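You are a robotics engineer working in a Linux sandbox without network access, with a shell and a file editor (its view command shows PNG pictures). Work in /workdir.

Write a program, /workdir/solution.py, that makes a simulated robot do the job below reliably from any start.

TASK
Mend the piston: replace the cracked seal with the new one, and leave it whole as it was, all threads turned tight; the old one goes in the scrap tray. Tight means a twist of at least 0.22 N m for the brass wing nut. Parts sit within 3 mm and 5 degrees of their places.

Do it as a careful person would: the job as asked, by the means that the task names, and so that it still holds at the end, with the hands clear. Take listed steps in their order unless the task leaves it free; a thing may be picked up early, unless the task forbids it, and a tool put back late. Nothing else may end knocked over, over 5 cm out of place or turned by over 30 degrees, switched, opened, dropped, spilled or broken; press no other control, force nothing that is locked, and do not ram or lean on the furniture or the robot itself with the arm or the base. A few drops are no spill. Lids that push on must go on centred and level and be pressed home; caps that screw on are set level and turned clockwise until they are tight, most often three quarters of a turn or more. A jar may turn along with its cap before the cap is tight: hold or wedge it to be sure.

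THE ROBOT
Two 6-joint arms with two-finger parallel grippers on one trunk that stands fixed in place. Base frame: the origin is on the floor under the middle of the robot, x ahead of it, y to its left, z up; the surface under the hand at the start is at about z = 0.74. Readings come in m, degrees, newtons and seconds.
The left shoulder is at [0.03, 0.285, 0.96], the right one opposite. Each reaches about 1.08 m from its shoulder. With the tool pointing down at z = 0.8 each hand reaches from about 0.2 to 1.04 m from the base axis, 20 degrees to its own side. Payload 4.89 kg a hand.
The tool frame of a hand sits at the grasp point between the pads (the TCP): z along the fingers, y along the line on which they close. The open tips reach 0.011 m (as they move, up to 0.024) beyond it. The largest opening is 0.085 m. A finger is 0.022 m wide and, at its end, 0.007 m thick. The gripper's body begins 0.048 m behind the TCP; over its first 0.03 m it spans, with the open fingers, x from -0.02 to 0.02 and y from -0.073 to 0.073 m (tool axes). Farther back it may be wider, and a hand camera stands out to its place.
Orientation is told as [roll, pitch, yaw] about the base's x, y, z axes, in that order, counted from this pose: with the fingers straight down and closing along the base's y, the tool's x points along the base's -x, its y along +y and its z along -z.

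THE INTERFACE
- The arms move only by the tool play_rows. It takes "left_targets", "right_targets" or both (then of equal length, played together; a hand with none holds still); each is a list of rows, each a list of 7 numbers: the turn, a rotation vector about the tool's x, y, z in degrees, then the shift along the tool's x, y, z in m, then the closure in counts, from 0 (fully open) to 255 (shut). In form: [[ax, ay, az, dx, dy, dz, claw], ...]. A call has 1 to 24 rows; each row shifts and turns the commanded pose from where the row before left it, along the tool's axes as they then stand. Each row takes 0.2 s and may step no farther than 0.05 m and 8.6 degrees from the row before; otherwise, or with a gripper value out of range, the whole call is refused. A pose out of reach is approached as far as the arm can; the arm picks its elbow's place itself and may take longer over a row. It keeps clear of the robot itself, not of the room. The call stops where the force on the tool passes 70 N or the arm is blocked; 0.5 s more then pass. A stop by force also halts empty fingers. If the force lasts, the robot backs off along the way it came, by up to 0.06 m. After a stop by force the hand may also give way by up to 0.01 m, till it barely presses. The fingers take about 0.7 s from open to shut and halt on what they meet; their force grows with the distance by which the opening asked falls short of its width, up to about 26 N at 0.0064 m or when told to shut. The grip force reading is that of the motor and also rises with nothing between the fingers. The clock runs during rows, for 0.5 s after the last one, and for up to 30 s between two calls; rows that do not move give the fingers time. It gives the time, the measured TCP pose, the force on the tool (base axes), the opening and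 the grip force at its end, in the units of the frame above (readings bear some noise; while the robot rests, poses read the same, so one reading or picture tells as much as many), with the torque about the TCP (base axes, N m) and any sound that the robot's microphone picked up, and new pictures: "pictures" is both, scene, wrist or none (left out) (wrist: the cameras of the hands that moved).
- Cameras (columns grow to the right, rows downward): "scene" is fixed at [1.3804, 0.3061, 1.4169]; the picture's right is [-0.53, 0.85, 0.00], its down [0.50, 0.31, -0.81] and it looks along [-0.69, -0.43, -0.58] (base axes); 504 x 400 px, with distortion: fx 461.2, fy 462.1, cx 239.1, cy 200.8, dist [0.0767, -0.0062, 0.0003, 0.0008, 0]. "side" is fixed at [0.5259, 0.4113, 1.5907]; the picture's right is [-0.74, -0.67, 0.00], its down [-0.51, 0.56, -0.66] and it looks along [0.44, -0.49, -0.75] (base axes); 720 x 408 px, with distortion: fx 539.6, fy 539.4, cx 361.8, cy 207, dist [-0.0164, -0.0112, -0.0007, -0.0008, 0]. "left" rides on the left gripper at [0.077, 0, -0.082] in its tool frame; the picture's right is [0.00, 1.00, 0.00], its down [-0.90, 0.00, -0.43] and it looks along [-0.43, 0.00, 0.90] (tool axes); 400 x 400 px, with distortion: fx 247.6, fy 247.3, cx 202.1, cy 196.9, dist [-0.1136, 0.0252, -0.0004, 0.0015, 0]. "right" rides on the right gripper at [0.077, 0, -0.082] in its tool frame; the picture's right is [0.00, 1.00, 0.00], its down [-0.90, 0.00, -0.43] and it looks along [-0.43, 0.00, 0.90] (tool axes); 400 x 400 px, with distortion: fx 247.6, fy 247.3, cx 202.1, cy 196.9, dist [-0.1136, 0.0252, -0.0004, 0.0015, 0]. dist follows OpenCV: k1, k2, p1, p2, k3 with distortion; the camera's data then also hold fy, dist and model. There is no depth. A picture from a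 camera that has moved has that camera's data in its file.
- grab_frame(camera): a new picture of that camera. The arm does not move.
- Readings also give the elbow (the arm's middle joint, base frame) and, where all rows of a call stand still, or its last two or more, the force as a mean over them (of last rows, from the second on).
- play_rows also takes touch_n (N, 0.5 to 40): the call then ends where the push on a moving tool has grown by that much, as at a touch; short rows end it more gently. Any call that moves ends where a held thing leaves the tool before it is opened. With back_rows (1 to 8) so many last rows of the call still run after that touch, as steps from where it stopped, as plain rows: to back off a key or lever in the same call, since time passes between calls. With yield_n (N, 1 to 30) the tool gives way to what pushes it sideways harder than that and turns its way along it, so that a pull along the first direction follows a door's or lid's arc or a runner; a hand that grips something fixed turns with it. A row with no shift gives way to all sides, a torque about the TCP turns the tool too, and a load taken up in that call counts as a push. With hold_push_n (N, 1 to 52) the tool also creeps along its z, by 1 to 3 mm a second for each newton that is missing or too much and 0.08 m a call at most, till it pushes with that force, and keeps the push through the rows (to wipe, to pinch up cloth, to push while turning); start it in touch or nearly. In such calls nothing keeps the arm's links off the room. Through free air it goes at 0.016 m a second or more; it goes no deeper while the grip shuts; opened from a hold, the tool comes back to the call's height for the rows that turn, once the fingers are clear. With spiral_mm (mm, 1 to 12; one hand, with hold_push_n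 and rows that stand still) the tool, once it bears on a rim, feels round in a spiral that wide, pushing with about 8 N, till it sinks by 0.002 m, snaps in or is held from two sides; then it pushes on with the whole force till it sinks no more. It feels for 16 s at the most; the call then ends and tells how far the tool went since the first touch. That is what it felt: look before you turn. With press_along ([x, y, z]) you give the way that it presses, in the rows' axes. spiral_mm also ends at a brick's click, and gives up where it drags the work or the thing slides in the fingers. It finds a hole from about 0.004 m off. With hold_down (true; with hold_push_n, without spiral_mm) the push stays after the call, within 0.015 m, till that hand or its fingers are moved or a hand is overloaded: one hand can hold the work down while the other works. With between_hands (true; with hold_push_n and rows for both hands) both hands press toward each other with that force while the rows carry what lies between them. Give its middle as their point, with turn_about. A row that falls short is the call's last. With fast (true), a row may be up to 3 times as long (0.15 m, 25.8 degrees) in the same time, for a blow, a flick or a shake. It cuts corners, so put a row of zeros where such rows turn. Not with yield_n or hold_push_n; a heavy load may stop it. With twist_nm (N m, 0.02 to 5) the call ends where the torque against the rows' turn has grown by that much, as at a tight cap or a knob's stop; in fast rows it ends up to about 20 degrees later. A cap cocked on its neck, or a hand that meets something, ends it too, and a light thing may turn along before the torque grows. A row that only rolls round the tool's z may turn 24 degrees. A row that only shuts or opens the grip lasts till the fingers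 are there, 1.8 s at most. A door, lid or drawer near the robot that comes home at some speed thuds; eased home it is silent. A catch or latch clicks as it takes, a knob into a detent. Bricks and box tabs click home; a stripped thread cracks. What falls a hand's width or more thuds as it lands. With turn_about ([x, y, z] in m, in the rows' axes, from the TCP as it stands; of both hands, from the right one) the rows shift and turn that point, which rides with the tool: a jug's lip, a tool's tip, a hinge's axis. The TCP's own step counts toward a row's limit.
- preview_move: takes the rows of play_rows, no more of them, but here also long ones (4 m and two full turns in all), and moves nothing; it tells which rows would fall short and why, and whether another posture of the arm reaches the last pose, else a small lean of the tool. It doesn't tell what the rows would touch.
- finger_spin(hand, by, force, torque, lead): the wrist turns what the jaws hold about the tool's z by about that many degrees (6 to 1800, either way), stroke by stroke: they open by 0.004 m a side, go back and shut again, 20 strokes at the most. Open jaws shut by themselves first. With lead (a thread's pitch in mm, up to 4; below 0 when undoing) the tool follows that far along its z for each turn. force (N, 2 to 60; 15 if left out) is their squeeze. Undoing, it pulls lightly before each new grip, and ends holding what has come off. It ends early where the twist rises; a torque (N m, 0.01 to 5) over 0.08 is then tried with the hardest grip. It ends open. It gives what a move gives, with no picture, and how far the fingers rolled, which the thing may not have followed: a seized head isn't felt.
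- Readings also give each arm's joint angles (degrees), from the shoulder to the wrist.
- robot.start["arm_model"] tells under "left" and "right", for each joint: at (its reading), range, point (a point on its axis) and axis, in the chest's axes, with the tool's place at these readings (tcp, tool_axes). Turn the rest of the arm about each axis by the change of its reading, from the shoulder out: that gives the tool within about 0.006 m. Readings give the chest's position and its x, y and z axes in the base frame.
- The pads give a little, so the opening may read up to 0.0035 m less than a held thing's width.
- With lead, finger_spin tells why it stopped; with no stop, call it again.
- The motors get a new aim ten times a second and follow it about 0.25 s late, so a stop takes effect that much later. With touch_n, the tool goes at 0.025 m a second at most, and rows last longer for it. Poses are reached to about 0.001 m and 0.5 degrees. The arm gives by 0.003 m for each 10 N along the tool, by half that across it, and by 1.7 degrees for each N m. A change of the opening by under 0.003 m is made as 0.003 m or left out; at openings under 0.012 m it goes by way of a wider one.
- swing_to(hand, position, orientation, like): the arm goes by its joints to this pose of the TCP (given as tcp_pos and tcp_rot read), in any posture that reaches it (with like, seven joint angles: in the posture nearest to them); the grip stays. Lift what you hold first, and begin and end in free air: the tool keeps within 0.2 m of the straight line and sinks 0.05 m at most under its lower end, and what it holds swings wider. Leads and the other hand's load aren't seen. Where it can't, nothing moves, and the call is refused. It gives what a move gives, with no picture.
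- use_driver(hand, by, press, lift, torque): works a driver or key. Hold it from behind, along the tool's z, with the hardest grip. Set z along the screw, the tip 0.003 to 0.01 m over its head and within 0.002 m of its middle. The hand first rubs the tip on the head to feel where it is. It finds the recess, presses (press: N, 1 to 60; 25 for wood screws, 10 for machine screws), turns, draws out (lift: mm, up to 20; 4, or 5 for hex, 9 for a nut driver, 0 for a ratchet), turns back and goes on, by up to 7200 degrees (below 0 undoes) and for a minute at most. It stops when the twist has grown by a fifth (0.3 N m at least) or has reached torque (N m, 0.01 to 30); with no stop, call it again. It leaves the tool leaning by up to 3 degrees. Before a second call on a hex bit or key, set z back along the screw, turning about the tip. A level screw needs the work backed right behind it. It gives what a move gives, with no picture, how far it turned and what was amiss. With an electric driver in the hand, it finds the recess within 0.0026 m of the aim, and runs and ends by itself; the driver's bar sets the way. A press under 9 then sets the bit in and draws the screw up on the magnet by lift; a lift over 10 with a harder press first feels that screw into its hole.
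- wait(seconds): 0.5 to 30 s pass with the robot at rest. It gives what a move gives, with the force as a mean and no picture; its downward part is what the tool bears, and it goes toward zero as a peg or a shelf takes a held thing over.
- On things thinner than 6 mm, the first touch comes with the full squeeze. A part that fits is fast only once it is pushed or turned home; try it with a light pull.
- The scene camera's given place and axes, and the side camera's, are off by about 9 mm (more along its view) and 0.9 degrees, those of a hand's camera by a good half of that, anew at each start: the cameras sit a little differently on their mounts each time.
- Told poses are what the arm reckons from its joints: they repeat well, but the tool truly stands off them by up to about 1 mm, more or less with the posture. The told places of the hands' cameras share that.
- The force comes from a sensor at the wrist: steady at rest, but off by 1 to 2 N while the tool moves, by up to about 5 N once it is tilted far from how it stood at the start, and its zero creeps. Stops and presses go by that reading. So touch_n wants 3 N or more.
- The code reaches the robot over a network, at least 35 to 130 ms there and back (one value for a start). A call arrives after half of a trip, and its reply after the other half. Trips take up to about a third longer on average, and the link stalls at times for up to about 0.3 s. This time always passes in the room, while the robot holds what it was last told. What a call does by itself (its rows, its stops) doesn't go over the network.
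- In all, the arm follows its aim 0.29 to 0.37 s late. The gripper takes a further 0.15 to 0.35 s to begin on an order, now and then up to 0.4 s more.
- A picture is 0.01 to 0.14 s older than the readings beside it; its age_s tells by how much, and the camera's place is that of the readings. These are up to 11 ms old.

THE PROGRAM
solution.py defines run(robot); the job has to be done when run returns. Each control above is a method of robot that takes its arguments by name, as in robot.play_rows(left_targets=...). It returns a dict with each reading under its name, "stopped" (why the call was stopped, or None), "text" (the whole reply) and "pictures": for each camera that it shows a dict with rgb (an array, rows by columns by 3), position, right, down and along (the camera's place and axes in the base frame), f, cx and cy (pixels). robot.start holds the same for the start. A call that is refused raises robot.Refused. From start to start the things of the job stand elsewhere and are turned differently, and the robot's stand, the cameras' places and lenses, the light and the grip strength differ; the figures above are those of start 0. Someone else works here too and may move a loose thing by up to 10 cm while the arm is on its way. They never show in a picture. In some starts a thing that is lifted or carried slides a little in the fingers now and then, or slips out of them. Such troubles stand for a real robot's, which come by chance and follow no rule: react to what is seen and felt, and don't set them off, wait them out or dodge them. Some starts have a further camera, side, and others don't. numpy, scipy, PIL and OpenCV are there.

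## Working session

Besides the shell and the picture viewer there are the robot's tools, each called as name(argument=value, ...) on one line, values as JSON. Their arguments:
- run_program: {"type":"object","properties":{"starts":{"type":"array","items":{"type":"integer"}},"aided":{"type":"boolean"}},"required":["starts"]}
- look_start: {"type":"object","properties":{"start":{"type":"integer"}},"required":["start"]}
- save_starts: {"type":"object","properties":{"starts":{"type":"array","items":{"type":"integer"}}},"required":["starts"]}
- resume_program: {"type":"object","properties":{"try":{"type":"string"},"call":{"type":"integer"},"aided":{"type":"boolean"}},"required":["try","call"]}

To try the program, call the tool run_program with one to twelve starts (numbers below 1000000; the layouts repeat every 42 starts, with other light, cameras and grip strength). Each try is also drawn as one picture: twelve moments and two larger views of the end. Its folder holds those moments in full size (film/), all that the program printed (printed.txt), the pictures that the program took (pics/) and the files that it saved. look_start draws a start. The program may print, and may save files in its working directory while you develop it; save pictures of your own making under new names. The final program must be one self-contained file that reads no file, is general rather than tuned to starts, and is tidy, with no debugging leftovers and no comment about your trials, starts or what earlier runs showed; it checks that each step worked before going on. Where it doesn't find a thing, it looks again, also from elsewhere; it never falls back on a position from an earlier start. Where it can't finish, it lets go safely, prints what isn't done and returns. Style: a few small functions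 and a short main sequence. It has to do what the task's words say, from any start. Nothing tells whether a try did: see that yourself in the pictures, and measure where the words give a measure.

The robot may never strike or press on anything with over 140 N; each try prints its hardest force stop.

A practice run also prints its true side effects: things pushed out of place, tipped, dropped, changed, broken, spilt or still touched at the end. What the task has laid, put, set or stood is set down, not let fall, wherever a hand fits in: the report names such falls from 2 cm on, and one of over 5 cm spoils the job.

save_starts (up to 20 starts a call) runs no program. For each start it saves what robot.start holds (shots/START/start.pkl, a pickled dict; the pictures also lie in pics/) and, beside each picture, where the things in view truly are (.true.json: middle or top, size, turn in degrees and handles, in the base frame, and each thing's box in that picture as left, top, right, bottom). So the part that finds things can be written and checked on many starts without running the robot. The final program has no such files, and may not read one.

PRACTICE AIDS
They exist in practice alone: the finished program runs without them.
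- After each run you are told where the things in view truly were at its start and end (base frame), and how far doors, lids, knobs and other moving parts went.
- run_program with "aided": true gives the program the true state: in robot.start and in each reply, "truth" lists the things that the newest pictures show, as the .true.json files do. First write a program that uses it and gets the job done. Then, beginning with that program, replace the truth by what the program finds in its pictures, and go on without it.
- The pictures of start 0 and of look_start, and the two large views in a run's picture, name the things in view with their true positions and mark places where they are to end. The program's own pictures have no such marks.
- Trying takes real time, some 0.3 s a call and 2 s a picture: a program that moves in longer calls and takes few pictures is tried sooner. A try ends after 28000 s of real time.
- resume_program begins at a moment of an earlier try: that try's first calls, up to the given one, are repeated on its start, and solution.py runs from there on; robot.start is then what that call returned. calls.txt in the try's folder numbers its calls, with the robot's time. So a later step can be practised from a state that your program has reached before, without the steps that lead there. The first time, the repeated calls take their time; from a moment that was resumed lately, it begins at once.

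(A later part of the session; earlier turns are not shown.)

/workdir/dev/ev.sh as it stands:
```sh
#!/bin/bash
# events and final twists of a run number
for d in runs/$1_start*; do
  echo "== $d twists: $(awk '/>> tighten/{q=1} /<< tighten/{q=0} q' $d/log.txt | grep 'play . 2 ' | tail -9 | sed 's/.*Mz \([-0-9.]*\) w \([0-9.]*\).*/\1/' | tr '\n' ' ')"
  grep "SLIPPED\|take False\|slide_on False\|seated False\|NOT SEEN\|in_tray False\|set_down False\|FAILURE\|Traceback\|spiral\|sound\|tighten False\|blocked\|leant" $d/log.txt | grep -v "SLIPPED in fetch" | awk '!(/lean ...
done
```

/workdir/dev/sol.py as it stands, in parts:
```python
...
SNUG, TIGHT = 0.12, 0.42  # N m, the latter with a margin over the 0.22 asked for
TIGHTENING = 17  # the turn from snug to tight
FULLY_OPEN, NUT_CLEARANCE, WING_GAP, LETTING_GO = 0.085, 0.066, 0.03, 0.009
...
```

run_program(starts=[225,226,229,230,236,237,239,240,241,244,245,246], aided=false)

```text
start 225: the program ran to its end; ended at 562 s after 307 calls; force stops 0; side effects: none; picture: runs/027_start225/film.png
truly, at the start (base frame, m): new seal middle [0.615, 0.022, 0.749], turned -5.0 degrees; brass follower middle [0.78, -0.06, 0.82], turned 180.0 degrees; steel spacer middle [0.78, -0.06, 0.842], turned 180.0 degrees; brass wing nut middle [0.78, -0.06, 0.862], turned 180.0 degrees; cracked seal middle [0.78, -0.06, 0.811], turned 180.0 degrees; scrap top [0.96, -0.04, 0.744], turned 180.0 degrees; piston leaflet middle [0.814, -0.255, 0.873], turned 173.0 degrees
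truly, at the end (base frame, m): new seal middle [0.779, -0.06, 0.811], turned -4.0 degrees; brass follower middle [0.78, -0.061, 0.82], turned 180.0 degrees; steel spacer middle [0.78, -0.061, 0.842], turned 179.0 degrees; brass wing nut middle [0.78, -0.06, 0.862], turned 168.0 degrees; cracked seal middle [0.959, -0.041, 0.753], turned 165.0 degrees; scrap top [0.96, -0.04, 0.744], turned 180.0 degrees
The piston is mended.

start 226: the program ran to its end; ended at 568 s after 308 calls; force stops 0; side effects: none; picture: runs/027_start226/film.png
truly, at the start (base frame, m): new seal middle [0.72, 0.034, 0.749], turned 58.0 degrees; brass follower middle [0.78, -0.06, 0.82], turned 180.0 degrees; steel spacer middle [0.78, -0.06, 0.842], turned 180.0 degrees; brass wing nut middle [0.78, -0.06, 0.862], turned 180.0 degrees; cracked seal middle [0.78, -0.06, 0.811], turned 180.0 degrees; scrap top [0.96, -0.04, 0.744], turned 180.0 degrees; piston leaflet middle [0.662, -0.313, 0.873], turned -166.0 degrees
truly, at the end (base frame, m): new seal middle [0.779, -0.06, 0.811], turned 57.0 degrees; brass follower middle [0.78, -0.06, 0.82], turned 180.0 degrees; steel spacer middle [0.781, -0.06, 0.842], turned 179.0 degrees; brass wing nut middle [0.78, -0.06, 0.862], turned 168.0 degrees; cracked seal middle [0.96, -0.04, 0.753], turned 165.0 degrees; scrap top [0.96, -0.04, 0.744], turned 180.0 degrees
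The piston is mended.

start 229: the program ran to its end; ended at 591 s after 301 calls; force stops 0; side effects: none; picture: runs/027_start229/film.png
truly, at the start (base frame, m): new seal middle [0.583, -0.015, 0.749], turned -89.0 degrees; brass follower middle [0.78, -0.06, 0.82], turned 180.0 degrees; steel spacer middle [0.78, -0.06, 0.842], turned 180.0 degrees; brass wing nut middle [0.78, -0.06, 0.862], turned 180.0 degrees; cracked seal middle [0.78, -0.06, 0.811], turned 180.0 degrees; scrap top [0.96, -0.04, 0.744], turned 180.0 degrees; piston leaflet middle [0.836, -0.323, 0.873], turned 161.0 degrees
truly, at the end (base frame, m): new seal middle [0.781, -0.06, 0.811], turned -89.0 degrees; brass follower middle [0.78, -0.06, 0.82], turned -175.0 degrees; steel spacer middle [0.78, -0.06, 0.842], turned -138.0 degrees; brass wing nut middle [0.78, -0.06, 0.862], turned 169.0 degrees; cracked seal middle [0.96, -0.04, 0.753], turned 165.0 degrees; scrap top [0.96, -0.04, 0.744], turned 180.0 degrees
The piston is mended.

start 230: the program ran to its end; ended at 585 s after 299 calls; force stops 0; side effects: none; picture: runs/027_start230/film.png
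truly, at the start (base frame, m): new seal middle [0.626, -0.052, 0.749], turned 62.0 degrees; brass follower middle [0.78, -0.06, 0.82], turned 180.0 degrees; steel spacer middle [0.78, -0.06, 0.842], turned 180.0 degrees; brass wing nut middle [0.78, -0.06, 0.862], turned 180.0 degrees; cracked seal middle [0.78, -0.06, 0.811], turned 180.0 degrees; scrap top [0.96, -0.04, 0.744], turned 180.0 degrees; piston leaflet middle [0.908, -0.278, 0.873], turned 163.0 degrees
truly, at the end (base frame, m): new seal middle [0.781, -0.06, 0.811], turned 62.0 degrees; brass follower middle [0.781, -0.06, 0.82], turned 179.0 degrees; steel spacer middle [0.78, -0.06, 0.842], turned -180.0 degrees; brass wing nut middle [0.78, -0.06, 0.862], turned 169.0 degrees; cracked seal middle [0.959, -0.039, 0.753], turned 165.0 degrees; scrap top [0.96, -0.04, 0.744], turned -180.0 degrees
The piston is mended.

start 236: the program ran to its end; ended at 567 s after 307 calls; force stops 0; side effects: none; picture: runs/027_start236/film.png
truly, at the start (base frame, m): new seal middle [0.56, 0.068, 0.749], turned 177.0 degrees; brass follower middle [0.78, -0.06, 0.82], turned 180.0 degrees; steel spacer middle [0.78, -0.06, 0.842], turned 180.0 degrees; brass wing nut middle [0.78, -0.06, 0.862], turned 180.0 degrees; cracked seal middle [0.78, -0.06, 0.811], turned 180.0 degrees; scrap top [0.96, -0.04, 0.744], turned 180.0 degrees; piston leaflet middle [0.801, -0.257, 0.873], turned 167.0 degrees
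truly, at the end (base frame, m): new seal middle [0.78, -0.06, 0.811], turned 178.0 degrees; brass follower middle [0.781, -0.06, 0.82], turned 180.0 degrees; steel spacer middle [0.781, -0.06, 0.842], turned -165.0 degrees; brass wing nut middle [0.78, -0.06, 0.862], turned 169.0 degrees; cracked seal middle [0.96, -0.04, 0.753], turned 165.0 degrees; scrap top [0.96, -0.04, 0.744], turned 180.0 degrees
The piston is mended.

start 237: the program ran to its end; ended at 587 s after 328 calls; force stops 0; side effects: none; picture: runs/027_start237/film.png
truly, at the start (base frame, m): new seal middle [0.562, -0.044, 0.749], turned -81.0 degrees; brass follower middle [0.78, 0.04, 0.82], turned 180.0 degrees; steel spacer middle [0.78, 0.04, 0.842], turned 180.0 degrees; brass wing nut middle [0.78, 0.04, 0.862], turned 180.0 degrees; cracked seal middle [0.78, 0.04, 0.811], turned 180.0 degrees; scrap top [0.96, 0.06, 0.744], turned 180.0 degrees; piston leaflet middle [0.783, -0.215, 0.873], turned -177.0 degrees
truly, at the end (base frame, m): new seal middle [0.78, 0.04, 0.811], turned -81.0 degrees; brass follower middle [0.78, 0.039, 0.82], turned 167.0 degrees; steel spacer middle [0.779, 0.04, 0.842], turned 179.0 degrees; brass wing nut middle [0.78, 0.04, 0.862], turned 159.0 degrees; cracked seal middle [0.959, 0.061, 0.753], turned 180.0 degrees; scrap top [0.96, 0.06, 0.744], turned 180.0 degrees
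The piston is mended.

start 239: the program ran to its end; ended at 595 s after 306 calls; force stops 0; side effects: none; picture: runs/027_start239/film.png
truly, at the start (base frame, m): new seal middle [0.637, 0.129, 0.749], turned -133.0 degrees; brass follower middle [0.78, 0.04, 0.82], turned 180.0 degrees; steel spacer middle [0.78, 0.04, 0.842], turned 180.0 degrees; brass wing nut middle [0.78, 0.04, 0.862], turned 180.0 degrees; cracked seal middle [0.78, 0.04, 0.811], turned 180.0 degrees; scrap top [0.96, 0.06, 0.744], turned 180.0 degrees; piston leaflet middle [0.788, -0.25, 0.873], turned 178.0 degrees
truly, at the end (base frame, m): new seal middle [0.781, 0.039, 0.811], turned -133.0 degrees; brass follower middle [0.78, 0.039, 0.82], turned 180.0 degrees; steel spacer middle [0.781, 0.04, 0.842], turned 180.0 degrees; brass wing nut middle [0.78, 0.04, 0.862], turned 169.0 degrees; cracked seal middle [0.959, 0.06, 0.753], turned 180.0 degrees; scrap top [0.96, 0.06, 0.744], turned 180.0 degrees
The piston is mended.

start 240: the program ran to its end; ended at 608 s after 316 calls; force stops 0; side effects: none; picture: runs/027_start240/film.png
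truly, at the start (base frame, m): new seal middle [0.625, 0.171, 0.749], turned -141.0 degrees; brass follower middle [0.78, 0.04, 0.82], turned -180.0 degrees; steel spacer middle [0.78, 0.04, 0.842], turned -180.0 degrees; brass wing nut middle [0.78, 0.04, 0.862], turned -180.0 degrees; cracked seal middle [0.78, 0.04, 0.811], turned 180.0 degrees; scrap top [0.96, 0.06, 0.744], turned 180.0 degrees; piston leaflet middle [0.755, -0.166, 0.873], turned -178.0 degrees
truly, at the end (base frame, m): new seal middle [0.78, 0.04, 0.811], turned -140.0 degrees; brass follower middle [0.779, 0.04, 0.82], turned -180.0 degrees; steel spacer middle [0.781, 0.04, 0.842], turned 180.0 degrees; brass wing nut middle [0.78, 0.04, 0.862], turned 169.0 degrees; cracked seal middle [0.96, 0.06, 0.753], turned -180.0 degrees; scrap top [0.96, 0.06, 0.744], turned -180.0 degrees
The piston is mended.

start 241: the program ran to its end; ended at 594 s after 325 calls; force stops 0; side effects: none; picture: runs/027_start241/film.png
truly, at the start (base frame, m): new seal middle [0.792, 0.088, 0.749], turned -71.0 degrees; brass follower middle [0.78, -0.01, 0.82], turned 180.0 degrees; steel spacer middle [0.78, -0.01, 0.842], turned 180.0 degrees; brass wing nut middle [0.78, -0.01, 0.862], turned 180.0 degrees; cracked seal middle [0.78, -0.01, 0.811], turned 180.0 degrees; scrap top [0.96, 0.01, 0.744], turned 180.0 degrees; piston leaflet middle [0.798, -0.279, 0.873], turned -178.0 degrees
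truly, at the end (base frame, m): new seal middle [0.78, -0.011, 0.811], turned -72.0 degrees; brass follower middle [0.779, -0.01, 0.82], turned 177.0 degrees; steel spacer middle [0.78, -0.01, 0.842], turned 179.0 degrees; brass wing nut middle [0.78, -0.01, 0.862], turned 163.0 degrees; cracked seal middle [0.959, 0.01, 0.753], turned 165.0 degrees; scrap top [0.96, 0.01, 0.744], turned 180.0 degrees
The piston is mended.

start 244: the program ran to its end; ended at 577 s after 306 calls; force stops 0; side effects: none; picture: runs/027_start244/film.png
truly, at the start (base frame, m): new seal middle [0.707, 0.051, 0.749], turned 49.0 degrees; brass follower middle [0.78, -0.06, 0.82], turned 180.0 degrees; steel spacer middle [0.78, -0.06, 0.842], turned 180.0 degrees; brass wing nut middle [0.78, -0.06, 0.862], turned 180.0 degrees; cracked seal middle [0.78, -0.06, 0.811], turned 180.0 degrees; scrap top [0.96, -0.04, 0.744], turned 180.0 degrees; piston leaflet middle [0.671, -0.234, 0.873], turned -173.0 degrees
truly, at the end (base frame, m): new seal middle [0.781, -0.06, 0.811], turned 49.0 degrees; brass follower middle [0.78, -0.06, 0.82], turned 180.0 degrees; steel spacer middle [0.78, -0.06, 0.842], turned 180.0 degrees; brass wing nut middle [0.78, -0.06, 0.862], turned 168.0 degrees; cracked seal middle [0.959, -0.039, 0.753], turned 165.0 degrees; scrap top [0.96, -0.039, 0.744], turned 180.0 degrees
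The piston is mended.

start 245: the program ran to its end; ended at 558 s after 303 calls; force stops 0; side effects: none; picture: runs/027_start245/film.png
truly, at the start (base frame, m): new seal middle [0.608, 0.024, 0.749], turned -122.0 degrees; brass follower middle [0.78, 0.04, 0.82], turned 180.0 degrees; steel spacer middle [0.78, 0.04, 0.842], turned 180.0 degrees; brass wing nut middle [0.78, 0.04, 0.862], turned 180.0 degrees; cracked seal middle [0.78, 0.04, 0.811], turned 180.0 degrees; scrap top [0.96, 0.06, 0.744], turned 180.0 degrees; piston leaflet middle [0.815, -0.251, 0.873], turned -159.0 degrees
truly, at the end (base frame, m): new seal middle [0.781, 0.04, 0.811], turned -122.0 degrees; brass follower middle [0.78, 0.039, 0.82], turned 180.0 degrees; steel spacer middle [0.78, 0.04, 0.842], turned 180.0 degrees; brass wing nut middle [0.78, 0.04, 0.862], turned 166.0 degrees; cracked seal middle [0.958, 0.061, 0.753], turned 180.0 degrees; scrap top [0.96, 0.06, 0.744], turned 180.0 degrees
The piston is mended.

start 246: the program ran to its end; ended at 599 s after 310 calls; force stops 0; side effects: none; picture: runs/027_start246/film.png
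truly, at the start (base frame, m): new seal middle [0.625, -0.033, 0.749], turned 112.0 degrees; brass follower middle [0.78, -0.06, 0.82], turned 180.0 degrees; steel spacer middle [0.78, -0.06, 0.842], turned 180.0 degrees; brass wing nut middle [0.78, -0.06, 0.862], turned 180.0 degrees; cracked seal middle [0.78, -0.06, 0.811], turned 180.0 degrees; scrap top [0.96, -0.04, 0.744], turned 180.0 degrees; piston leaflet middle [0.762, -0.313, 0.873], turned -175.0 degrees
truly, at the end (base frame, m): new seal middle [0.78, -0.06, 0.811], turned 112.0 degrees; brass follower middle [0.78, -0.06, 0.82], turned 180.0 degrees; steel spacer middle [0.781, -0.06, 0.842], turned 179.0 degrees; brass wing nut middle [0.78, -0.06, 0.862], turned 137.0 degrees; cracked seal middle [0.959, -0.039, 0.753], turned 165.0 degrees; scrap top [0.96, -0.04, 0.744], turned 180.0 degrees
The piston is mended.
```

```bash
cd /workdir && dev/ev.sh 027 170; awk '/>> refit wing nut/{q=1} q' runs/027_start246/log.txt | cut -c1-200 | sed -n '10,32p;80,150p'
```

```text
== runs/027_start225 twists: 0.11 0.14 0.18 0.19 0.23 0.27 0.36 0.40 0.46 
 271.9 c145      play l 3 {'hold_push_n': 5, 'spiral_mm': 5} [778.4 -60.5 831.2] [0.5 -0.5] e [-1.8 0.4 -58.2] F [2.4 -0.1 1.3] Mz 0.02 w 53.6 q4 43 the left tool went si
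== runs/027_start226 twists: 0.13 0.17 0.19 0.21 0.31 0.35 0.37 0.46 -0.01 
 274.0 c145      play l 3 {'hold_push_n': 5, 'spiral_mm': 5} [778.1 -60.1 829.9] [0.5 -0.3] e [-1.7 -0.3 -58.4] F [1.4 1.9 1.0] Mz -0.02 w 52.8 q4 43 the left tool went s
== runs/027_start229 twists: 0.07 0.13 0.13 0.19 0.21 0.25 0.30 0.37 0.42 
 209.3 c114      SLIPPED in set_down
== runs/027_start230 twists: 0.09 0.11 0.13 0.17 0.23 0.27 0.32 0.38 0.44 
 304.0 c156          << take False
== runs/027_start236 twists: 0.07 0.12 0.13 0.17 0.24 0.29 0.35 0.41 0.48 
  28.7 c14    NOT SEEN new seal None
 304.4 c161      play l 3 {'hold_push_n': 5, 'spiral_mm': 5} [782.3 -60.2 844.4] [0.1 0.3] e [2.2 0.1 -26.3] F [-1.0 0.4 0.4] Mz 0.00 w 24.2 q4 40 the left tool went sinc
== runs/027_start237 twists: 0.10 0.13 0.15 0.21 0.21 0.25 0.30 0.33 0.43 
 283.4 c156        SLIPPED in pick_up
 334.7 c180      play l 3 {'hold_push_n': 5, 'spiral_mm': 5} [780.0 40.1 859.2] [0.2 -0.7] e [-1.4 0.7 -26.1] F [1.1 0.8 1.1] Mz 0.04 w 20.7 q4 58 the left tool went sinc
== runs/027_start239 twists: 0.10 0.11 0.15 0.17 0.23 0.28 0.35 0.38 0.44 
== runs/027_start240 twists: 0.12 0.12 0.15 0.18 0.21 0.26 0.32 0.37 0.45 
 224.2 c122      SLIPPED in set_down
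 265.5 c143          << take False
 332.6 c168      play l 3 {'hold_push_n': 5, 'spiral_mm': 5} [779.7 40.4 844.6] [0.2 -0.8] e [-0.1 0.2 -19.8] F [4.2 -2.8 3.7] Mz 0.00 w 23.9 q4 59 the left tool went sin
== runs/027_start241 twists: 0.01 0.17 0.16 0.22 0.28 0.33 0.38 0.42 0.01 
 263.2 c143          << take False
 305.2 c165        SLIPPED in pick_up
== runs/027_start244 twists: 0.11 0.12 0.16 0.18 0.02 0.01 0.06 0.36 0.47 
== runs/027_start245 twists: 0.12 0.14 0.17 0.19 0.00 0.00 0.04 0.40 0.48 
== runs/027_start246 twists: 0.12 0.14 0.19 0.23 0.27 0.32 0.39 0.39 0.50 
 362.1 c183          play l 11 {'touch_n': 4} [659.0 -149.5 766.1] [5.3 -0.1] e [0.4 0.3 0.3] F [-0.2 0.2 0.1] Mz -0.01 w 46.4 q4 57 
 364.1 c184          play l 1  [658.9 -149.5 766.0] [5.3 -0.1] e [0.3 0.3 0.2] F [-0.3 0.3 0.2] Mz -0.01 w 19.5 q4 57 
 364.1 c184          << take True
 366.5 c185        play l 8  [658.6 -149.5 914.8] [5.3 -0.1] e [-0.0 0.3 -0.2] F [0.0 0.1 -0.7] Mz -0.02 w 19.5 q4 50 
 366.5 c185    >> slide_on
 368.7 c186      play l 7  [780.2 -58.9 895.0] [17.1 -0.3] e [0.1 0.9 0.0] F [-0.7 -0.1 0.0] Mz -0.01 w 19.5 q4 37 
 370.2 c187      play l 4 {'touch_n': 4} [780.2 -59.9 885.0] [17.1 -0.2] e [0.1 -0.1 4.0] F [-0.8 1.4 -2.8] Mz -0.01 w 19.5 q4 38 stopped in row 4 (left hand): the force on the tool changed by as much
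 370.2 c187      >> tighten
 371.2 c188        play l 1  [780.4 -60.0 886.2] [17.0 -0.3] e [0.3 -0.2 2.2] F [-0.7 0.3 -0.2] Mz -0.02 w 19.5 q4 38 
 376.0 c189        play l 18 {'twist_nm': 0.12} [780.0 -60.2 884.8] [-114.7 0.2] e [0.4 0.0 1.3] F [-0.3 0.2 0.1] Mz 0.03 w 19.5 q4 38 
 376.0 c189        >> threaded
 377.4 c190          play l 3  [780.0 -60.2 884.8] [-114.7 0.2] e [0.4 0.0 -5.0] F [-1.2 0.2 -18.8] Mz 0.01 w 19.5 q4 38 
 378.4 c191          play l 1  [780.0 -60.2 884.8] [-114.7 0.2] e [0.4 0.0 1.3] F [-3.7 1.4 -9.6] Mz 0.01 w 19.5 q4 38 
 378.4 c191          << threaded True
 380.6 c192        play l 1  [779.6 -60.6 885.5] [-114.7 0.4] e [0.0 -0.4 2.0] F [-0.1 -0.5 0.0] Mz -0.02 w 65.9 q4 38 
 381.8 c193        play l 2  [779.8 -60.5 885.5] [-114.7 -0.1] e [0.0 -0.6 2.0] F [-0.2 -0.3 0.1] Mz -0.02 w 65.9 q4 38 
 383.0 c194        play l 2  [780.4 -59.7 883.3] [-114.7 0.2] e [0.6 0.2 -0.2] F [-0.9 -0.3 0.2] Mz -0.02 w 65.9 q4 38 
 385.4 c195        play l 8  [780.6 -59.6 883.1] [65.2 0.1] e [0.9 0.3 -0.4] F [-0.9 -0.3 -0.3] Mz -0.01 w 65.9 q4 38 
 386.9 c196        play l 1  [780.2 -59.8 883.0] [65.1 0.1] e [0.5 0.1 -0.5] F [-1.5 -0.8 -0.4] Mz 0.00 w 19.5 q4 38 
 392.6 c197        play l 24 {'twist_nm': 0.12} [779.9 -60.0 882.1] [-114.7 -0.0] e [0.1 -0.2 -0.6] F [-0.7 -0.3 -0.3] Mz 0.02 w 19.5 q4 38 
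 394.1 c198        play l 1  [779.9 -60.0 882.2] [-114.6 -0.0] e [0.1 -0.2 -0.6] F [-0.3 -0.2 -0.3] Mz -0.01 w 65.9 q4 38 
 395.4 c199        play l 2  [779.9 -60.0 882.2] [-114.6 -0.0] e [0.1 -0.1 -0.6] F [-0.5 -0.3 -0.1] Mz -0.01 w 65.9 q4 38 
 397.8 c200        play l 8  [779.8 -59.9 882.6] [65.2 -0.1] e [0.1 -0.0 -0.2] F [-0.4 -0.4 0.3] Mz -0.01 w 65.9 q4 38 
 521.0 c248        play l 1  [780.4 -59.8 875.3] [-114.8 -0.1] e [0.7 0.1 -0.5] F [-0.2 -0.3 0.1] Mz -0.02 w 66.9 q4 38 
 522.2 c249        play l 2  [780.4 -59.8 875.3] [-114.8 -0.1] e [0.6 0.1 -0.5] F [-0.3 -0.3 -0.1] Mz -0.02 w 66.9 q4 38 
 524.6 c250        play l 8  [780.5 -59.8 875.3] [65.4 -0.2] e [0.7 0.1 -0.5] F [-0.1 0.0 0.1] Mz -0.01 w 66.9 q4 38 
 526.4 c251        play l 1  [780.5 -59.7 875.2] [65.3 -0.2] e [0.7 0.1 -0.6] F [-0.3 -0.1 0.1] Mz -0.01 w 19.5 q4 38 
 529.6 c252        play l 24 {'twist_nm': 0.12} [780.5 -60.0 874.8] [-17.0 -0.2] e [0.7 -0.1 -0.2] F [0.3 0.1 0.3] Mz -0.14 w 19.5 q4 39 stopped in row 12 (left hand): the torque grew by the amount as
 531.0 c253        play l 1  [780.5 -60.0 874.8] [-16.9 -0.2] e [0.0 0.0 0.0] F [0.0 0.0 0.1] Mz -0.02 w 29.6 q4 39 
 531.9 c254        play l 1  [780.5 -59.9 874.8] [-19.7 -0.2] e [0.0 0.1 0.0] F [-0.1 0.1 -0.5] Mz -0.01 w 29.6 q4 39 
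 533.1 c255        play l 2  [780.5 -60.0 874.8] [-19.6 -0.2] e [0.0 0.0 0.0] F [0.0 0.1 -0.6] Mz -0.01 w 29.6 q4 39 
 534.1 c256        play l 1  [780.5 -59.9 874.8] [-22.7 -0.2] e [0.0 0.1 0.0] F [-0.4 0.5 -0.3] Mz -0.01 w 29.6 q4 39 
 535.3 c257        play l 2  [780.5 -59.9 874.8] [-22.7 -0.2] e [0.0 0.1 0.0] F [-0.4 0.4 -0.3] Mz -0.02 w 29.6 q4 39 
 536.3 c258        play l 1  [780.5 -59.9 874.8] [-25.8 -0.2] e [0.0 0.1 0.0] F [0.1 -0.1 0.0] Mz -0.02 w 29.6 q4 39 
 537.5 c259        play l 2  [780.5 -59.9 874.8] [-25.8 -0.2] e [0.0 0.1 0.0] F [-0.1 0.0 0.1] Mz -0.02 w 29.6 q4 39 
 538.5 c260        play l 1  [780.5 -59.9 874.8] [-28.8 -0.2] e [0.0 0.1 0.0] F [0.3 0.2 -0.2] Mz -0.02 w 29.6 q4 39 
 539.6 c261        play l 2  [780.5 -59.9 874.8] [-28.8 -0.2] e [0.0 0.1 0.0] F [0.6 0.0 -0.3] Mz -0.01 w 29.6 q4 39 
 540.6 c262        play l 1  [780.4 -59.9 874.8] [-32.0 -0.2] e [-0.1 0.1 0.0] F [-0.1 0.1 -0.2] Mz -0.01 w 29.6 q4 39 
 541.8 c263        play l 2  [780.4 -59.9 874.9] [-32.0 -0.2] e [-0.1 0.1 0.1] F [-0.1 -0.2 0.1] Mz -0.01 w 29.6 q4 39 
 542.8 c264        play l 1  [780.4 -59.9 874.8] [-34.8 -0.2] e [-0.1 0.1 0.0] F [0.0 0.2 0.0] Mz -0.02 w 29.6 q4 39 
 544.0 c265        play l 2  [780.5 -59.9 874.8] [-34.8 -0.2] e [0.0 0.1 0.0] F [0.0 0.3 0.0] Mz -0.02 w 29.6 q4 39 
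 545.0 c266        play l 1  [780.4 -59.9 874.8] [-37.9 -0.2] e [-0.1 0.1 0.0] F [-0.1 0.0 -0.2] Mz -0.01 w 29.6 q4 39 
 546.2 c267        play l 2  [780.5 -59.9 874.8] [-37.9 -0.2] e [0.0 0.1 0.0] F [-0.1 0.0 -0.3] Mz -0.02 w 29.6 q4 39 
 547.2 c268        play l 1  [780.5 -59.8 874.8] [-40.6 -0.2] e [0.0 0.2 0.0] F [-0.1 0.2 0.0] Mz -0.02 w 29.6 q4 39 
 548.4 c269        play l 2  [780.5 -59.9 874.8] [-40.6 -0.2] e [0.0 0.1 0.0] F [0.0 0.0 0.0] Mz -0.02 w 29.6 q4 39 
 549.4 c270        play l 1  [780.5 -59.8 874.7] [-43.8 -0.2] e [0.0 0.2 -0.1] F [-0.3 -0.5 -0.4] Mz -0.02 w 29.6 q4 39 
 550.5 c271        play l 2  [780.5 -59.8 874.8] [-43.8 -0.2] e [0.0 0.2 0.0] F [-0.3 -0.5 -0.4] Mz -0.02 w 29.6 q4 39 
 551.5 c272        play l 1  [780.5 -59.8 874.7] [-47.0 -0.2] e [0.0 0.2 -0.1] F [-0.4 0.0 0.2] Mz -0.02 w 29.6 q4 39 
 552.7 c273        play l 2  [780.5 -59.8 874.7] [-47.0 -0.2] e [0.0 0.2 -0.1] F [-0.3 -0.2 0.4] Mz -0.02 w 29.6 q4 39 
 553.7 c274        play l 1  [780.5 -59.8 874.7] [-49.8 -0.2] e [0.0 0.2 -0.1] F [-0.1 0.3 -0.2] Mz -0.02 w 29.6 q4 39 
 554.9 c275        play l 2  [780.5 -59.8 874.7] [-49.8 -0.2] e [0.0 0.2 -0.1] F [0.1 0.2 -0.3] Mz -0.02 w 29.6 q4 39 
 555.9 c276        play l 1  [780.5 -59.8 874.7] [-52.8 -0.2] e [0.0 0.2 -0.1] F [0.0 0.2 -0.1] Mz -0.02 w 29.6 q4 39 
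 557.0 c277        play l 2  [780.5 -59.8 874.7] [-52.8 -0.1] e [0.0 0.2 -0.1] F [0.0 0.4 0.0] Mz -0.01 w 29.6 q4 39 
 558.0 c278        play l 1  [780.5 -59.8 874.7] [-56.0 -0.2] e [0.0 0.2 -0.1] F [-0.1 -0.5 0.1] Mz 0.00 w 29.6 q4 39 
 559.2 c279        play l 2  [780.4 -59.8 874.7] [-55.9 -0.1] e [-0.1 0.2 -0.1] F [-0.2 -0.3 0.4] Mz 0.00 w 29.6 q4 39 
 560.2 c280        play l 1  [780.5 -59.8 874.7] [-58.7 -0.1] e [0.0 0.2 -0.1] F [-0.1 -0.5 0.2] Mz -0.02 w 29.6 q4 39 
 561.4 c281        play l 2  [780.4 -59.8 874.7] [-58.7 -0.1] e [-0.1 0.2 -0.1] F [-0.2 -0.4 0.2] Mz -0.02 w 29.6 q4 39 
 562.4 c282        play l 1  [780.5 -59.8 874.6] [-61.8 -0.1] e [0.0 0.2 -0.2] F [0.0 -0.7 0.2] Mz -0.02 w 29.6 q4 39 
 563.6 c283        play l 2  [780.5 -59.7 874.6] [-61.8 -0.1] e [0.0 0.3 -0.2] F [0.2 -0.5 0.2] Mz -0.02 w 29.6 q4 39 
 564.6 c284        play l 1  [780.4 -59.9 874.6] [-64.7 -0.2] e [-0.1 0.1 -0.2] F [0.0 -0.5 0.1] Mz 0.04 w 30.1 q4 39 
 565.7 c285        play l 2  [780.5 -59.9 874.6] [-64.7 -0.2] e [0.0 0.1 -0.2] F [0.1 -0.6 0.3] Mz 0.03 w 30.1 q4 39 
 566.7 c286        play l 1  [780.5 -59.9 874.6] [-67.7 -0.2] e [0.0 0.1 -0.2] F [0.1 -0.6 -0.2] Mz 0.14 w 30.4 q4 39 
 567.9 c287        play l 2  [780.5 -59.9 874.6] [-67.8 -0.2] e [0.0 0.1 -0.2] F [0.1 -0.6 -0.2] Mz 0.10 w 30.4 q4 39 
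 568.9 c288        play l 1  [780.5 -60.0 874.6] [-70.5 -0.1] e [0.0 0.0 -0.2] F [0.2 -0.1 -0.2] Mz 0.15 w 30.4 q4 39 
 570.1 c289        play l 2  [780.5 -60.0 874.6] [-70.5 -0.1] e [0.0 0.0 -0.2] F [0.4 -0.2 -0.2] Mz 0.12 w 30.4 q4 39 
 571.1 c290        play l 1  [780.5 -60.0 874.6] [-73.3 -0.1] e [0.0 0.0 -0.2] F [0.4 0.0 0.4] Mz 0.19 w 30.4 q4 39 
 572.2 c291        play l 2  [780.5 -60.0 874.6] [-73.4 -0.1] e [0.0 0.0 -0.2] F [0.5 -0.1 0.2] Mz 0.14 w 30.4 q4 39 
 573.2 c292        play l 1  [780.5 -60.0 874.6] [-76.2 -0.1] e [0.0 0.0 -0.2] F [0.2 0.0 -0.3] Mz 0.25 w 30.7 q4 39 
 574.4 c293        play l 2  [780.5 -60.0 874.6] [-76.3 -0.1] e [0.0 0.0 -0.2] F [-0.1 0.3 -0.4] Mz 0.19 w 30.7 q4 39 
 575.4 c294        play l 1  [780.6 -60.0 874.6] [-79.3 -0.1] e [0.1 0.0 -0.2] F [0.1 -0.5 -0.6] Mz 0.32 w 30.7 q4 39 
 576.6 c295        play l 2  [780.6 -60.0 874.5] [-79.5 -0.1] e [0.1 0.0 -0.3] F [0.7 -0.7 -0.6] Mz 0.23 w 30.7 q4 39 
 577.6 c296        play l 1  [780.6 -60.1 874.5] [-81.9 -0.1] e [0.1 -0.1 -0.3] F [0.3 -0.8 -0.4] Mz 0.37 w 31.2 q4 39 
 578.8 c297        play l 2  [780.6 -60.1 874.5] [-82.1 -0.1] e [0.1 -0.1 -0.3] F [-0.4 -0.6 0.4] Mz 0.27 w 31.2 q4 39 
 579.7 c298        play l 1  [780.6 -60.1 874.5] [-85.1 -0.1] e [0.1 -0.1 -0.3] F [-0.8 -0.3 0.3] Mz 0.45 w 31.2 q4 39 
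 580.9 c299        play l 2  [780.6 -60.1 874.5] [-85.3 -0.1] e [0.1 -0.1 -0.3] F [0.5 -0.9 -0.3] Mz 0.32 w 31.2 q4 39 
 581.9 c300        play l 1  [780.5 -60.1 874.5] [-88.0 0.1] e [0.0 -0.1 -0.3] F [0.4 -0.7 -0.3] Mz 0.56 w 31.7 q4 39 
 583.1 c301        play l 2  [780.5 -60.2 874.4] [-88.2 0.1] e [0.0 -0.2 -0.4] F [0.2 -0.5 -0.4] Mz 0.39 w 31.7 q4 39 
 584.1 c302        play l 1  [780.5 -60.2 874.4] [-90.7 0.0] e [0.0 -0.2 -0.4] F [0.3 -0.6 -3.3] Mz 0.60 w 31.7 q4 39 
 586.2 c303        play l 2  [780.5 -60.2 874.5] [-91.1 0.0] e [0.0 -0.2 -0.3] F [0.2 -0.4 -0.1] Mz 0.39 w 32.0 q4 39 
 587.2 c304        play l 1  [780.6 -60.2 874.5] [-93.6 0.0] e [0.1 -0.2 -0.3] F [-1.1 -0.3 -0.1] Mz 0.66 w 32.0 q4 39 
 588.4 c305        play l 2  [780.6 -60.2 874.5] [-93.8 0.0] e [0.1 -0.2 -0.3] F [0.3 -1.2 -0.1] Mz 0.50 w 32.0 q4 39 
 590.6 c306        play l 1  [780.4 -60.2 875.4] [-94.9 -0.0] e [-0.1 -0.2 0.6] F [0.1 0.0 0.0] Mz -0.04 w 66.4 q4 39 
 592.0 c307        play l 3  [780.6 -60.3 915.5] [-94.9 -0.0] e [0.1 -0.3 0.5] F [-0.3 -0.2 -0.5] Mz -0.03 w 66.4 q4 35 
 592.0 c307        << tighten True
 592.0 c307      << slide_on True
 592.0 c307  >> clear_away
 593.0 c308    play l 1  [780.6 -60.3 915.3] [-94.9 -0.0] e [0.1 -0.3 0.3] F [-0.3 -0.4 -0.5] Mz -0.04 w 66.4 q4 34 
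 597.3 c309    play l 17  [329.3 186.6 1130.1] [0.2 0.1] e [-1.0 -1.6 0.2] F [0.4 -0.6 -0.3] Mz -0.03 w 66.4 q4 110 
 598.5 c310    play l 2  [330.5 188.3 1130.1] [0.2 -0.3] e [0.2 0.1 0.2] F [0.1 -0.5 -0.5] Mz -0.02 w 66.4 q4 110 
```

```bash
cd /workdir && cp dev/sol.py dev/sol_v8.py && sed -i 's/^TIGHTENING = 17  #/TIGHTENING = 29  #/' dev/sol.py && grep -n "TIGHTENING" dev/sol.py && cat dev/sol.py dev/wrap.py > solution.py
```

```text
19:TIGHTENING = 29  # the turn from snug to tight
1003:    yaw = heading + 45 + wrap(bench.wings + TIGHTENING - heading - 45, 180) if part is NUT else 0
```

run_program(starts=[247,248,250,251,233,231,232,234,235,211,212,214], aided=false)

```text
start 247: the program ran to its end; ended at 581 s after 304 calls; force stops 0; side effects: none; picture: runs/028_start247/film.png
truly, at the start (base frame, m): new seal middle [0.712, 0.033, 0.749], turned 82.0 degrees; brass follower middle [0.78, -0.06, 0.82], turned 180.0 degrees; steel spacer middle [0.78, -0.06, 0.842], turned 180.0 degrees; brass wing nut middle [0.78, -0.06, 0.862], turned 180.0 degrees; cracked seal middle [0.78, -0.06, 0.811], turned 180.0 degrees; scrap top [0.96, -0.04, 0.744], turned 180.0 degrees; piston leaflet middle [0.758, -0.334, 0.873], turned -171.0 degrees
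truly, at the end (base frame, m): new seal middle [0.781, -0.06, 0.811], turned 81.0 degrees; brass follower middle [0.78, -0.06, 0.82], turned 180.0 degrees; steel spacer middle [0.781, -0.06, 0.842], turned -180.0 degrees; brass wing nut middle [0.78, -0.06, 0.862], turned -178.0 degrees; cracked seal middle [0.959, -0.04, 0.753], turned 165.0 degrees; scrap top [0.96, -0.04, 0.744], turned 180.0 degrees
The piston is mended.

start 248: the program ran to its end; ended at 589 s after 308 calls; force stops 0; side effects: none; picture: runs/028_start248/film.png
truly, at the start (base frame, m): new seal middle [0.568, 0.027, 0.749], turned 54.0 degrees; brass follower middle [0.78, 0.04, 0.82], turned 180.0 degrees; steel spacer middle [0.78, 0.04, 0.842], turned 180.0 degrees; brass wing nut middle [0.78, 0.04, 0.862], turned 180.0 degrees; cracked seal middle [0.78, 0.04, 0.811], turned 180.0 degrees; scrap top [0.96, 0.06, 0.744], turned 180.0 degrees; piston leaflet middle [0.856, -0.144, 0.873], turned -171.0 degrees
truly, at the end (base frame, m): new seal middle [0.78, 0.04, 0.811], turned 54.0 degrees; brass follower middle [0.78, 0.04, 0.82], turned 180.0 degrees; steel spacer middle [0.78, 0.04, 0.842], turned 180.0 degrees; brass wing nut middle [0.78, 0.04, 0.862], turned 180.0 degrees; cracked seal middle [0.959, 0.061, 0.753], turned -180.0 degrees; scrap top [0.96, 0.06, 0.744], turned 180.0 degrees
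The piston is mended.

start 250: the program ran to its end; ended at 572 s after 315 calls; force stops 0; side effects: none; picture: runs/028_start250/film.png
truly, at the start (base frame, m): new seal middle [0.837, -0.056, 0.749], turned 108.0 degrees; brass follower middle [0.78, 0.04, 0.82], turned 180.0 degrees; steel spacer middle [0.78, 0.04, 0.842], turned 180.0 degrees; brass wing nut middle [0.78, 0.04, 0.862], turned 180.0 degrees; cracked seal middle [0.78, 0.04, 0.811], turned 180.0 degrees; scrap top [0.96, 0.06, 0.744], turned 180.0 degrees; piston leaflet middle [0.845, -0.261, 0.873], turned -167.0 degrees
truly, at the end (base frame, m): new seal middle [0.78, 0.039, 0.811], turned 108.0 degrees; brass follower middle [0.78, 0.039, 0.82], turned 180.0 degrees; steel spacer middle [0.78, 0.039, 0.842], turned 179.0 degrees; brass wing nut middle [0.78, 0.04, 0.862], turned 179.0 degrees; cracked seal middle [0.959, 0.061, 0.753], turned 180.0 degrees; scrap top [0.96, 0.06, 0.744], turned 180.0 degrees
The piston is mended.

start 251: the program ran to its end; ended at 571 s after 293 calls; force stops 0; side effects: none; picture: runs/028_start251/film.png
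truly, at the start (base frame, m): new seal middle [0.593, 0.005, 0.749], turned 109.0 degrees; brass follower middle [0.78, -0.06, 0.82], turned 180.0 degrees; steel spacer middle [0.78, -0.06, 0.842], turned 180.0 degrees; brass wing nut middle [0.78, -0.06, 0.862], turned 180.0 degrees; cracked seal middle [0.78, -0.06, 0.811], turned 180.0 degrees; scrap top [0.96, -0.04, 0.744], turned 180.0 degrees; piston leaflet middle [0.837, -0.328, 0.873], turned -178.0 degrees
truly, at the end (base frame, m): new seal middle [0.779, -0.06, 0.811], turned 109.0 degrees; brass follower middle [0.78, -0.061, 0.82], turned 180.0 degrees; steel spacer middle [0.781, -0.061, 0.842], turned 180.0 degrees; brass wing nut middle [0.78, -0.06, 0.862], turned -179.0 degrees; cracked seal middle [0.959, -0.04, 0.753], turned 165.0 degrees; scrap top [0.96, -0.04, 0.744], turned 180.0 degrees
The piston is mended.

start 233: the program ran to its end; ended at 597 s after 312 calls; force stops 0; side effects: none; picture: runs/028_start233/film.png
truly, at the start (base frame, m): new seal middle [0.72, 0.1, 0.749], turned -16.0 degrees; brass follower middle [0.78, -0.06, 0.82], turned 180.0 degrees; steel spacer middle [0.78, -0.06, 0.842], turned 180.0 degrees; brass wing nut middle [0.78, -0.06, 0.862], turned 180.0 degrees; cracked seal middle [0.78, -0.06, 0.811], turned 180.0 degrees; scrap top [0.96, -0.04, 0.744], turned 180.0 degrees
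truly, at the end (base frame, m): new seal middle [0.78, -0.06, 0.811], turned -15.0 degrees; brass follower middle [0.779, -0.061, 0.82], turned 180.0 degrees; steel spacer middle [0.781, -0.061, 0.842], turned 180.0 degrees; brass wing nut middle [0.78, -0.06, 0.862], turned 113.0 degrees; cracked seal middle [0.959, -0.041, 0.753], turned 165.0 degrees; scrap top [0.96, -0.04, 0.744], turned 180.0 degrees
The piston is mended.

start 231: the program ran to its end; ended at 703 s after 356 calls; force stops 0; side effects: none; picture: runs/028_start231/film.png
truly, at the start (base frame, m): new seal middle [0.68, -0.034, 0.749], turned 72.0 degrees; brass follower middle [0.78, 0.04, 0.82], turned 180.0 degrees; steel spacer middle [0.78, 0.04, 0.842], turned 180.0 degrees; brass wing nut middle [0.78, 0.04, 0.862], turned 180.0 degrees; cracked seal middle [0.78, 0.04, 0.811], turned 180.0 degrees; scrap top [0.96, 0.06, 0.744], turned 180.0 degrees; piston leaflet middle [0.863, -0.225, 0.873], turned -178.0 degrees
truly, at the end (base frame, m): new seal middle [0.78, 0.04, 0.811], turned 72.0 degrees; brass follower middle [0.78, 0.039, 0.82], turned 180.0 degrees; steel spacer middle [0.78, 0.04, 0.842], turned -179.0 degrees; brass wing nut middle [0.78, 0.04, 0.862], turned -179.0 degrees; cracked seal middle [0.959, 0.06, 0.753], turned -180.0 degrees; scrap top [0.96, 0.06, 0.744], turned 180.0 degrees
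The piston is mended.

start 232: the program ran to its end; ended at 614 s after 317 calls; force stops 0; side effects: none; picture: runs/028_start232/film.png
truly, at the start (base frame, m): new seal middle [0.605, -0.055, 0.749], turned -75.0 degrees; brass follower middle [0.83, -0.11, 0.82], turned -180.0 degrees; steel spacer middle [0.83, -0.11, 0.842], turned -180.0 degrees; brass wing nut middle [0.83, -0.11, 0.862], turned -180.0 degrees; cracked seal middle [0.83, -0.11, 0.811], turned 180.0 degrees; scrap top [1.01, -0.09, 0.744], turned 180.0 degrees; piston leaflet middle [0.877, -0.412, 0.873], turned 168.0 degrees
truly, at the end (base frame, m): new seal middle [0.83, -0.11, 0.811], turned -75.0 degrees; brass follower middle [0.83, -0.11, 0.82], turned 180.0 degrees; steel spacer middle [0.829, -0.11, 0.842], turned -179.0 degrees; brass wing nut middle [0.83, -0.11, 0.862], turned -179.0 degrees; cracked seal middle [1.009, -0.091, 0.753], turned 180.0 degrees; scrap top [1.01, -0.09, 0.744], turned -180.0 degrees
The piston is mended.

start 234: the program ran to its end; ended at 563 s after 303 calls; force stops 0; side effects: none; picture: runs/028_start234/film.png
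truly, at the start (base frame, m): new seal middle [0.618, 0.003, 0.749], turned 76.0 degrees; brass follower middle [0.78, -0.01, 0.82], turned -180.0 degrees; steel spacer middle [0.78, -0.01, 0.842], turned -180.0 degrees; brass wing nut middle [0.78, -0.01, 0.862], turned -180.0 degrees; cracked seal middle [0.78, -0.01, 0.811], turned 180.0 degrees; scrap top [0.96, 0.01, 0.744], turned 180.0 degrees; piston leaflet middle [0.802, -0.246, 0.873], turned 175.0 degrees
truly, at the end (base frame, m): new seal middle [0.78, -0.01, 0.811], turned 76.0 degrees; brass follower middle [0.779, -0.01, 0.82], turned 180.0 degrees; steel spacer middle [0.78, -0.01, 0.842], turned 180.0 degrees; brass wing nut middle [0.78, -0.01, 0.862], turned -180.0 degrees; cracked seal middle [0.959, 0.011, 0.753], turned 165.0 degrees; scrap top [0.96, 0.01, 0.744], turned -180.0 degrees
The piston is mended.

start 235: the program ran to its end; ended at 647 s after 340 calls; force stops 0; side effects: none; picture: runs/028_start235/film.png
truly, at the start (base frame, m): new seal middle [0.725, -0.065, 0.749], turned -56.0 degrees; brass follower middle [0.78, 0.04, 0.82], turned 180.0 degrees; steel spacer middle [0.78, 0.04, 0.842], turned 180.0 degrees; brass wing nut middle [0.78, 0.04, 0.862], turned 180.0 degrees; cracked seal middle [0.78, 0.04, 0.811], turned 180.0 degrees; scrap top [0.96, 0.06, 0.744], turned 180.0 degrees; piston leaflet middle [0.749, -0.258, 0.873], turned -174.0 degrees
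truly, at the end (base frame, m): new seal middle [0.779, 0.04, 0.811], turned -56.0 degrees; brass follower middle [0.78, 0.04, 0.82], turned 180.0 degrees; steel spacer middle [0.78, 0.04, 0.842], turned 165.0 degrees; brass wing nut middle [0.78, 0.04, 0.862], turned 1.0 degrees; cracked seal middle [0.96, 0.06, 0.753], turned 180.0 degrees; scrap top [0.96, 0.06, 0.744], turned 180.0 degrees
The piston is mended.

start 211: the program ran to its end; ended at 569 s after 307 calls; force stops 0; side effects: none; picture: runs/028_start211/film.png
truly, at the start (base frame, m): new seal middle [0.612, -0.125, 0.749], turned -14.0 degrees; brass follower middle [0.78, -0.06, 0.82], turned 180.0 degrees; steel spacer middle [0.78, -0.06, 0.842], turned 180.0 degrees; brass wing nut middle [0.78, -0.06, 0.862], turned 180.0 degrees; cracked seal middle [0.78, -0.06, 0.811], turned 180.0 degrees; scrap top [0.96, -0.04, 0.744], turned 180.0 degrees
truly, at the end (base frame, m): new seal middle [0.78, -0.06, 0.811], turned -14.0 degrees; brass follower middle [0.78, -0.06, 0.82], turned 180.0 degrees; steel spacer middle [0.78, -0.059, 0.842], turned -179.0 degrees; brass wing nut middle [0.78, -0.06, 0.862], turned -179.0 degrees; cracked seal middle [0.959, -0.039, 0.753], turned 165.0 degrees; scrap top [0.96, -0.04, 0.744], turned 180.0 degrees
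The piston is mended.

start 212: the program ran to its end; ended at 582 s after 312 calls; force stops 0; side effects: none; picture: runs/028_start212/film.png
truly, at the start (base frame, m): new seal middle [0.636, 0.022, 0.749], turned -148.0 degrees; brass follower middle [0.78, 0.04, 0.82], turned 180.0 degrees; steel spacer middle [0.78, 0.04, 0.842], turned 180.0 degrees; brass wing nut middle [0.78, 0.04, 0.862], turned 180.0 degrees; cracked seal middle [0.78, 0.04, 0.811], turned 180.0 degrees; scrap top [0.96, 0.06, 0.744], turned 180.0 degrees
truly, at the end (base frame, m): new seal middle [0.78, 0.039, 0.811], turned -148.0 degrees; brass follower middle [0.78, 0.04, 0.82], turned 166.0 degrees; steel spacer middle [0.781, 0.04, 0.842], turned -27.0 degrees; brass wing nut middle [0.78, 0.04, 0.862], turned 179.0 degrees; cracked seal middle [0.96, 0.06, 0.753], turned 180.0 degrees; scrap top [0.96, 0.06, 0.744], turned 180.0 degrees
The piston is mended.

start 214: the program ran to its end; ended at 577 s after 305 calls; force stops 0; side effects: none; picture: runs/028_start214/film.png
truly, at the start (base frame, m): new seal middle [0.808, 0.087, 0.749], turned 16.0 degrees; brass follower middle [0.78, -0.01, 0.82], turned 180.0 degrees; steel spacer middle [0.78, -0.01, 0.842], turned 180.0 degrees; brass wing nut middle [0.78, -0.01, 0.862], turned 180.0 degrees; cracked seal middle [0.78, -0.01, 0.811], turned 180.0 degrees; scrap top [0.96, 0.01, 0.744], turned 180.0 degrees
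truly, at the end (base frame, m): new seal middle [0.78, -0.01, 0.811], turned 1.0 degrees; brass follower middle [0.78, -0.01, 0.82], turned 180.0 degrees; steel spacer middle [0.78, -0.01, 0.842], turned 180.0 degrees; brass wing nut middle [0.78, -0.01, 0.862], turned -176.0 degrees; cracked seal middle [0.959, 0.01, 0.753], turned 165.0 degrees; scrap top [0.96, 0.01, 0.744], turned 180.0 degrees
The piston is mended.
```

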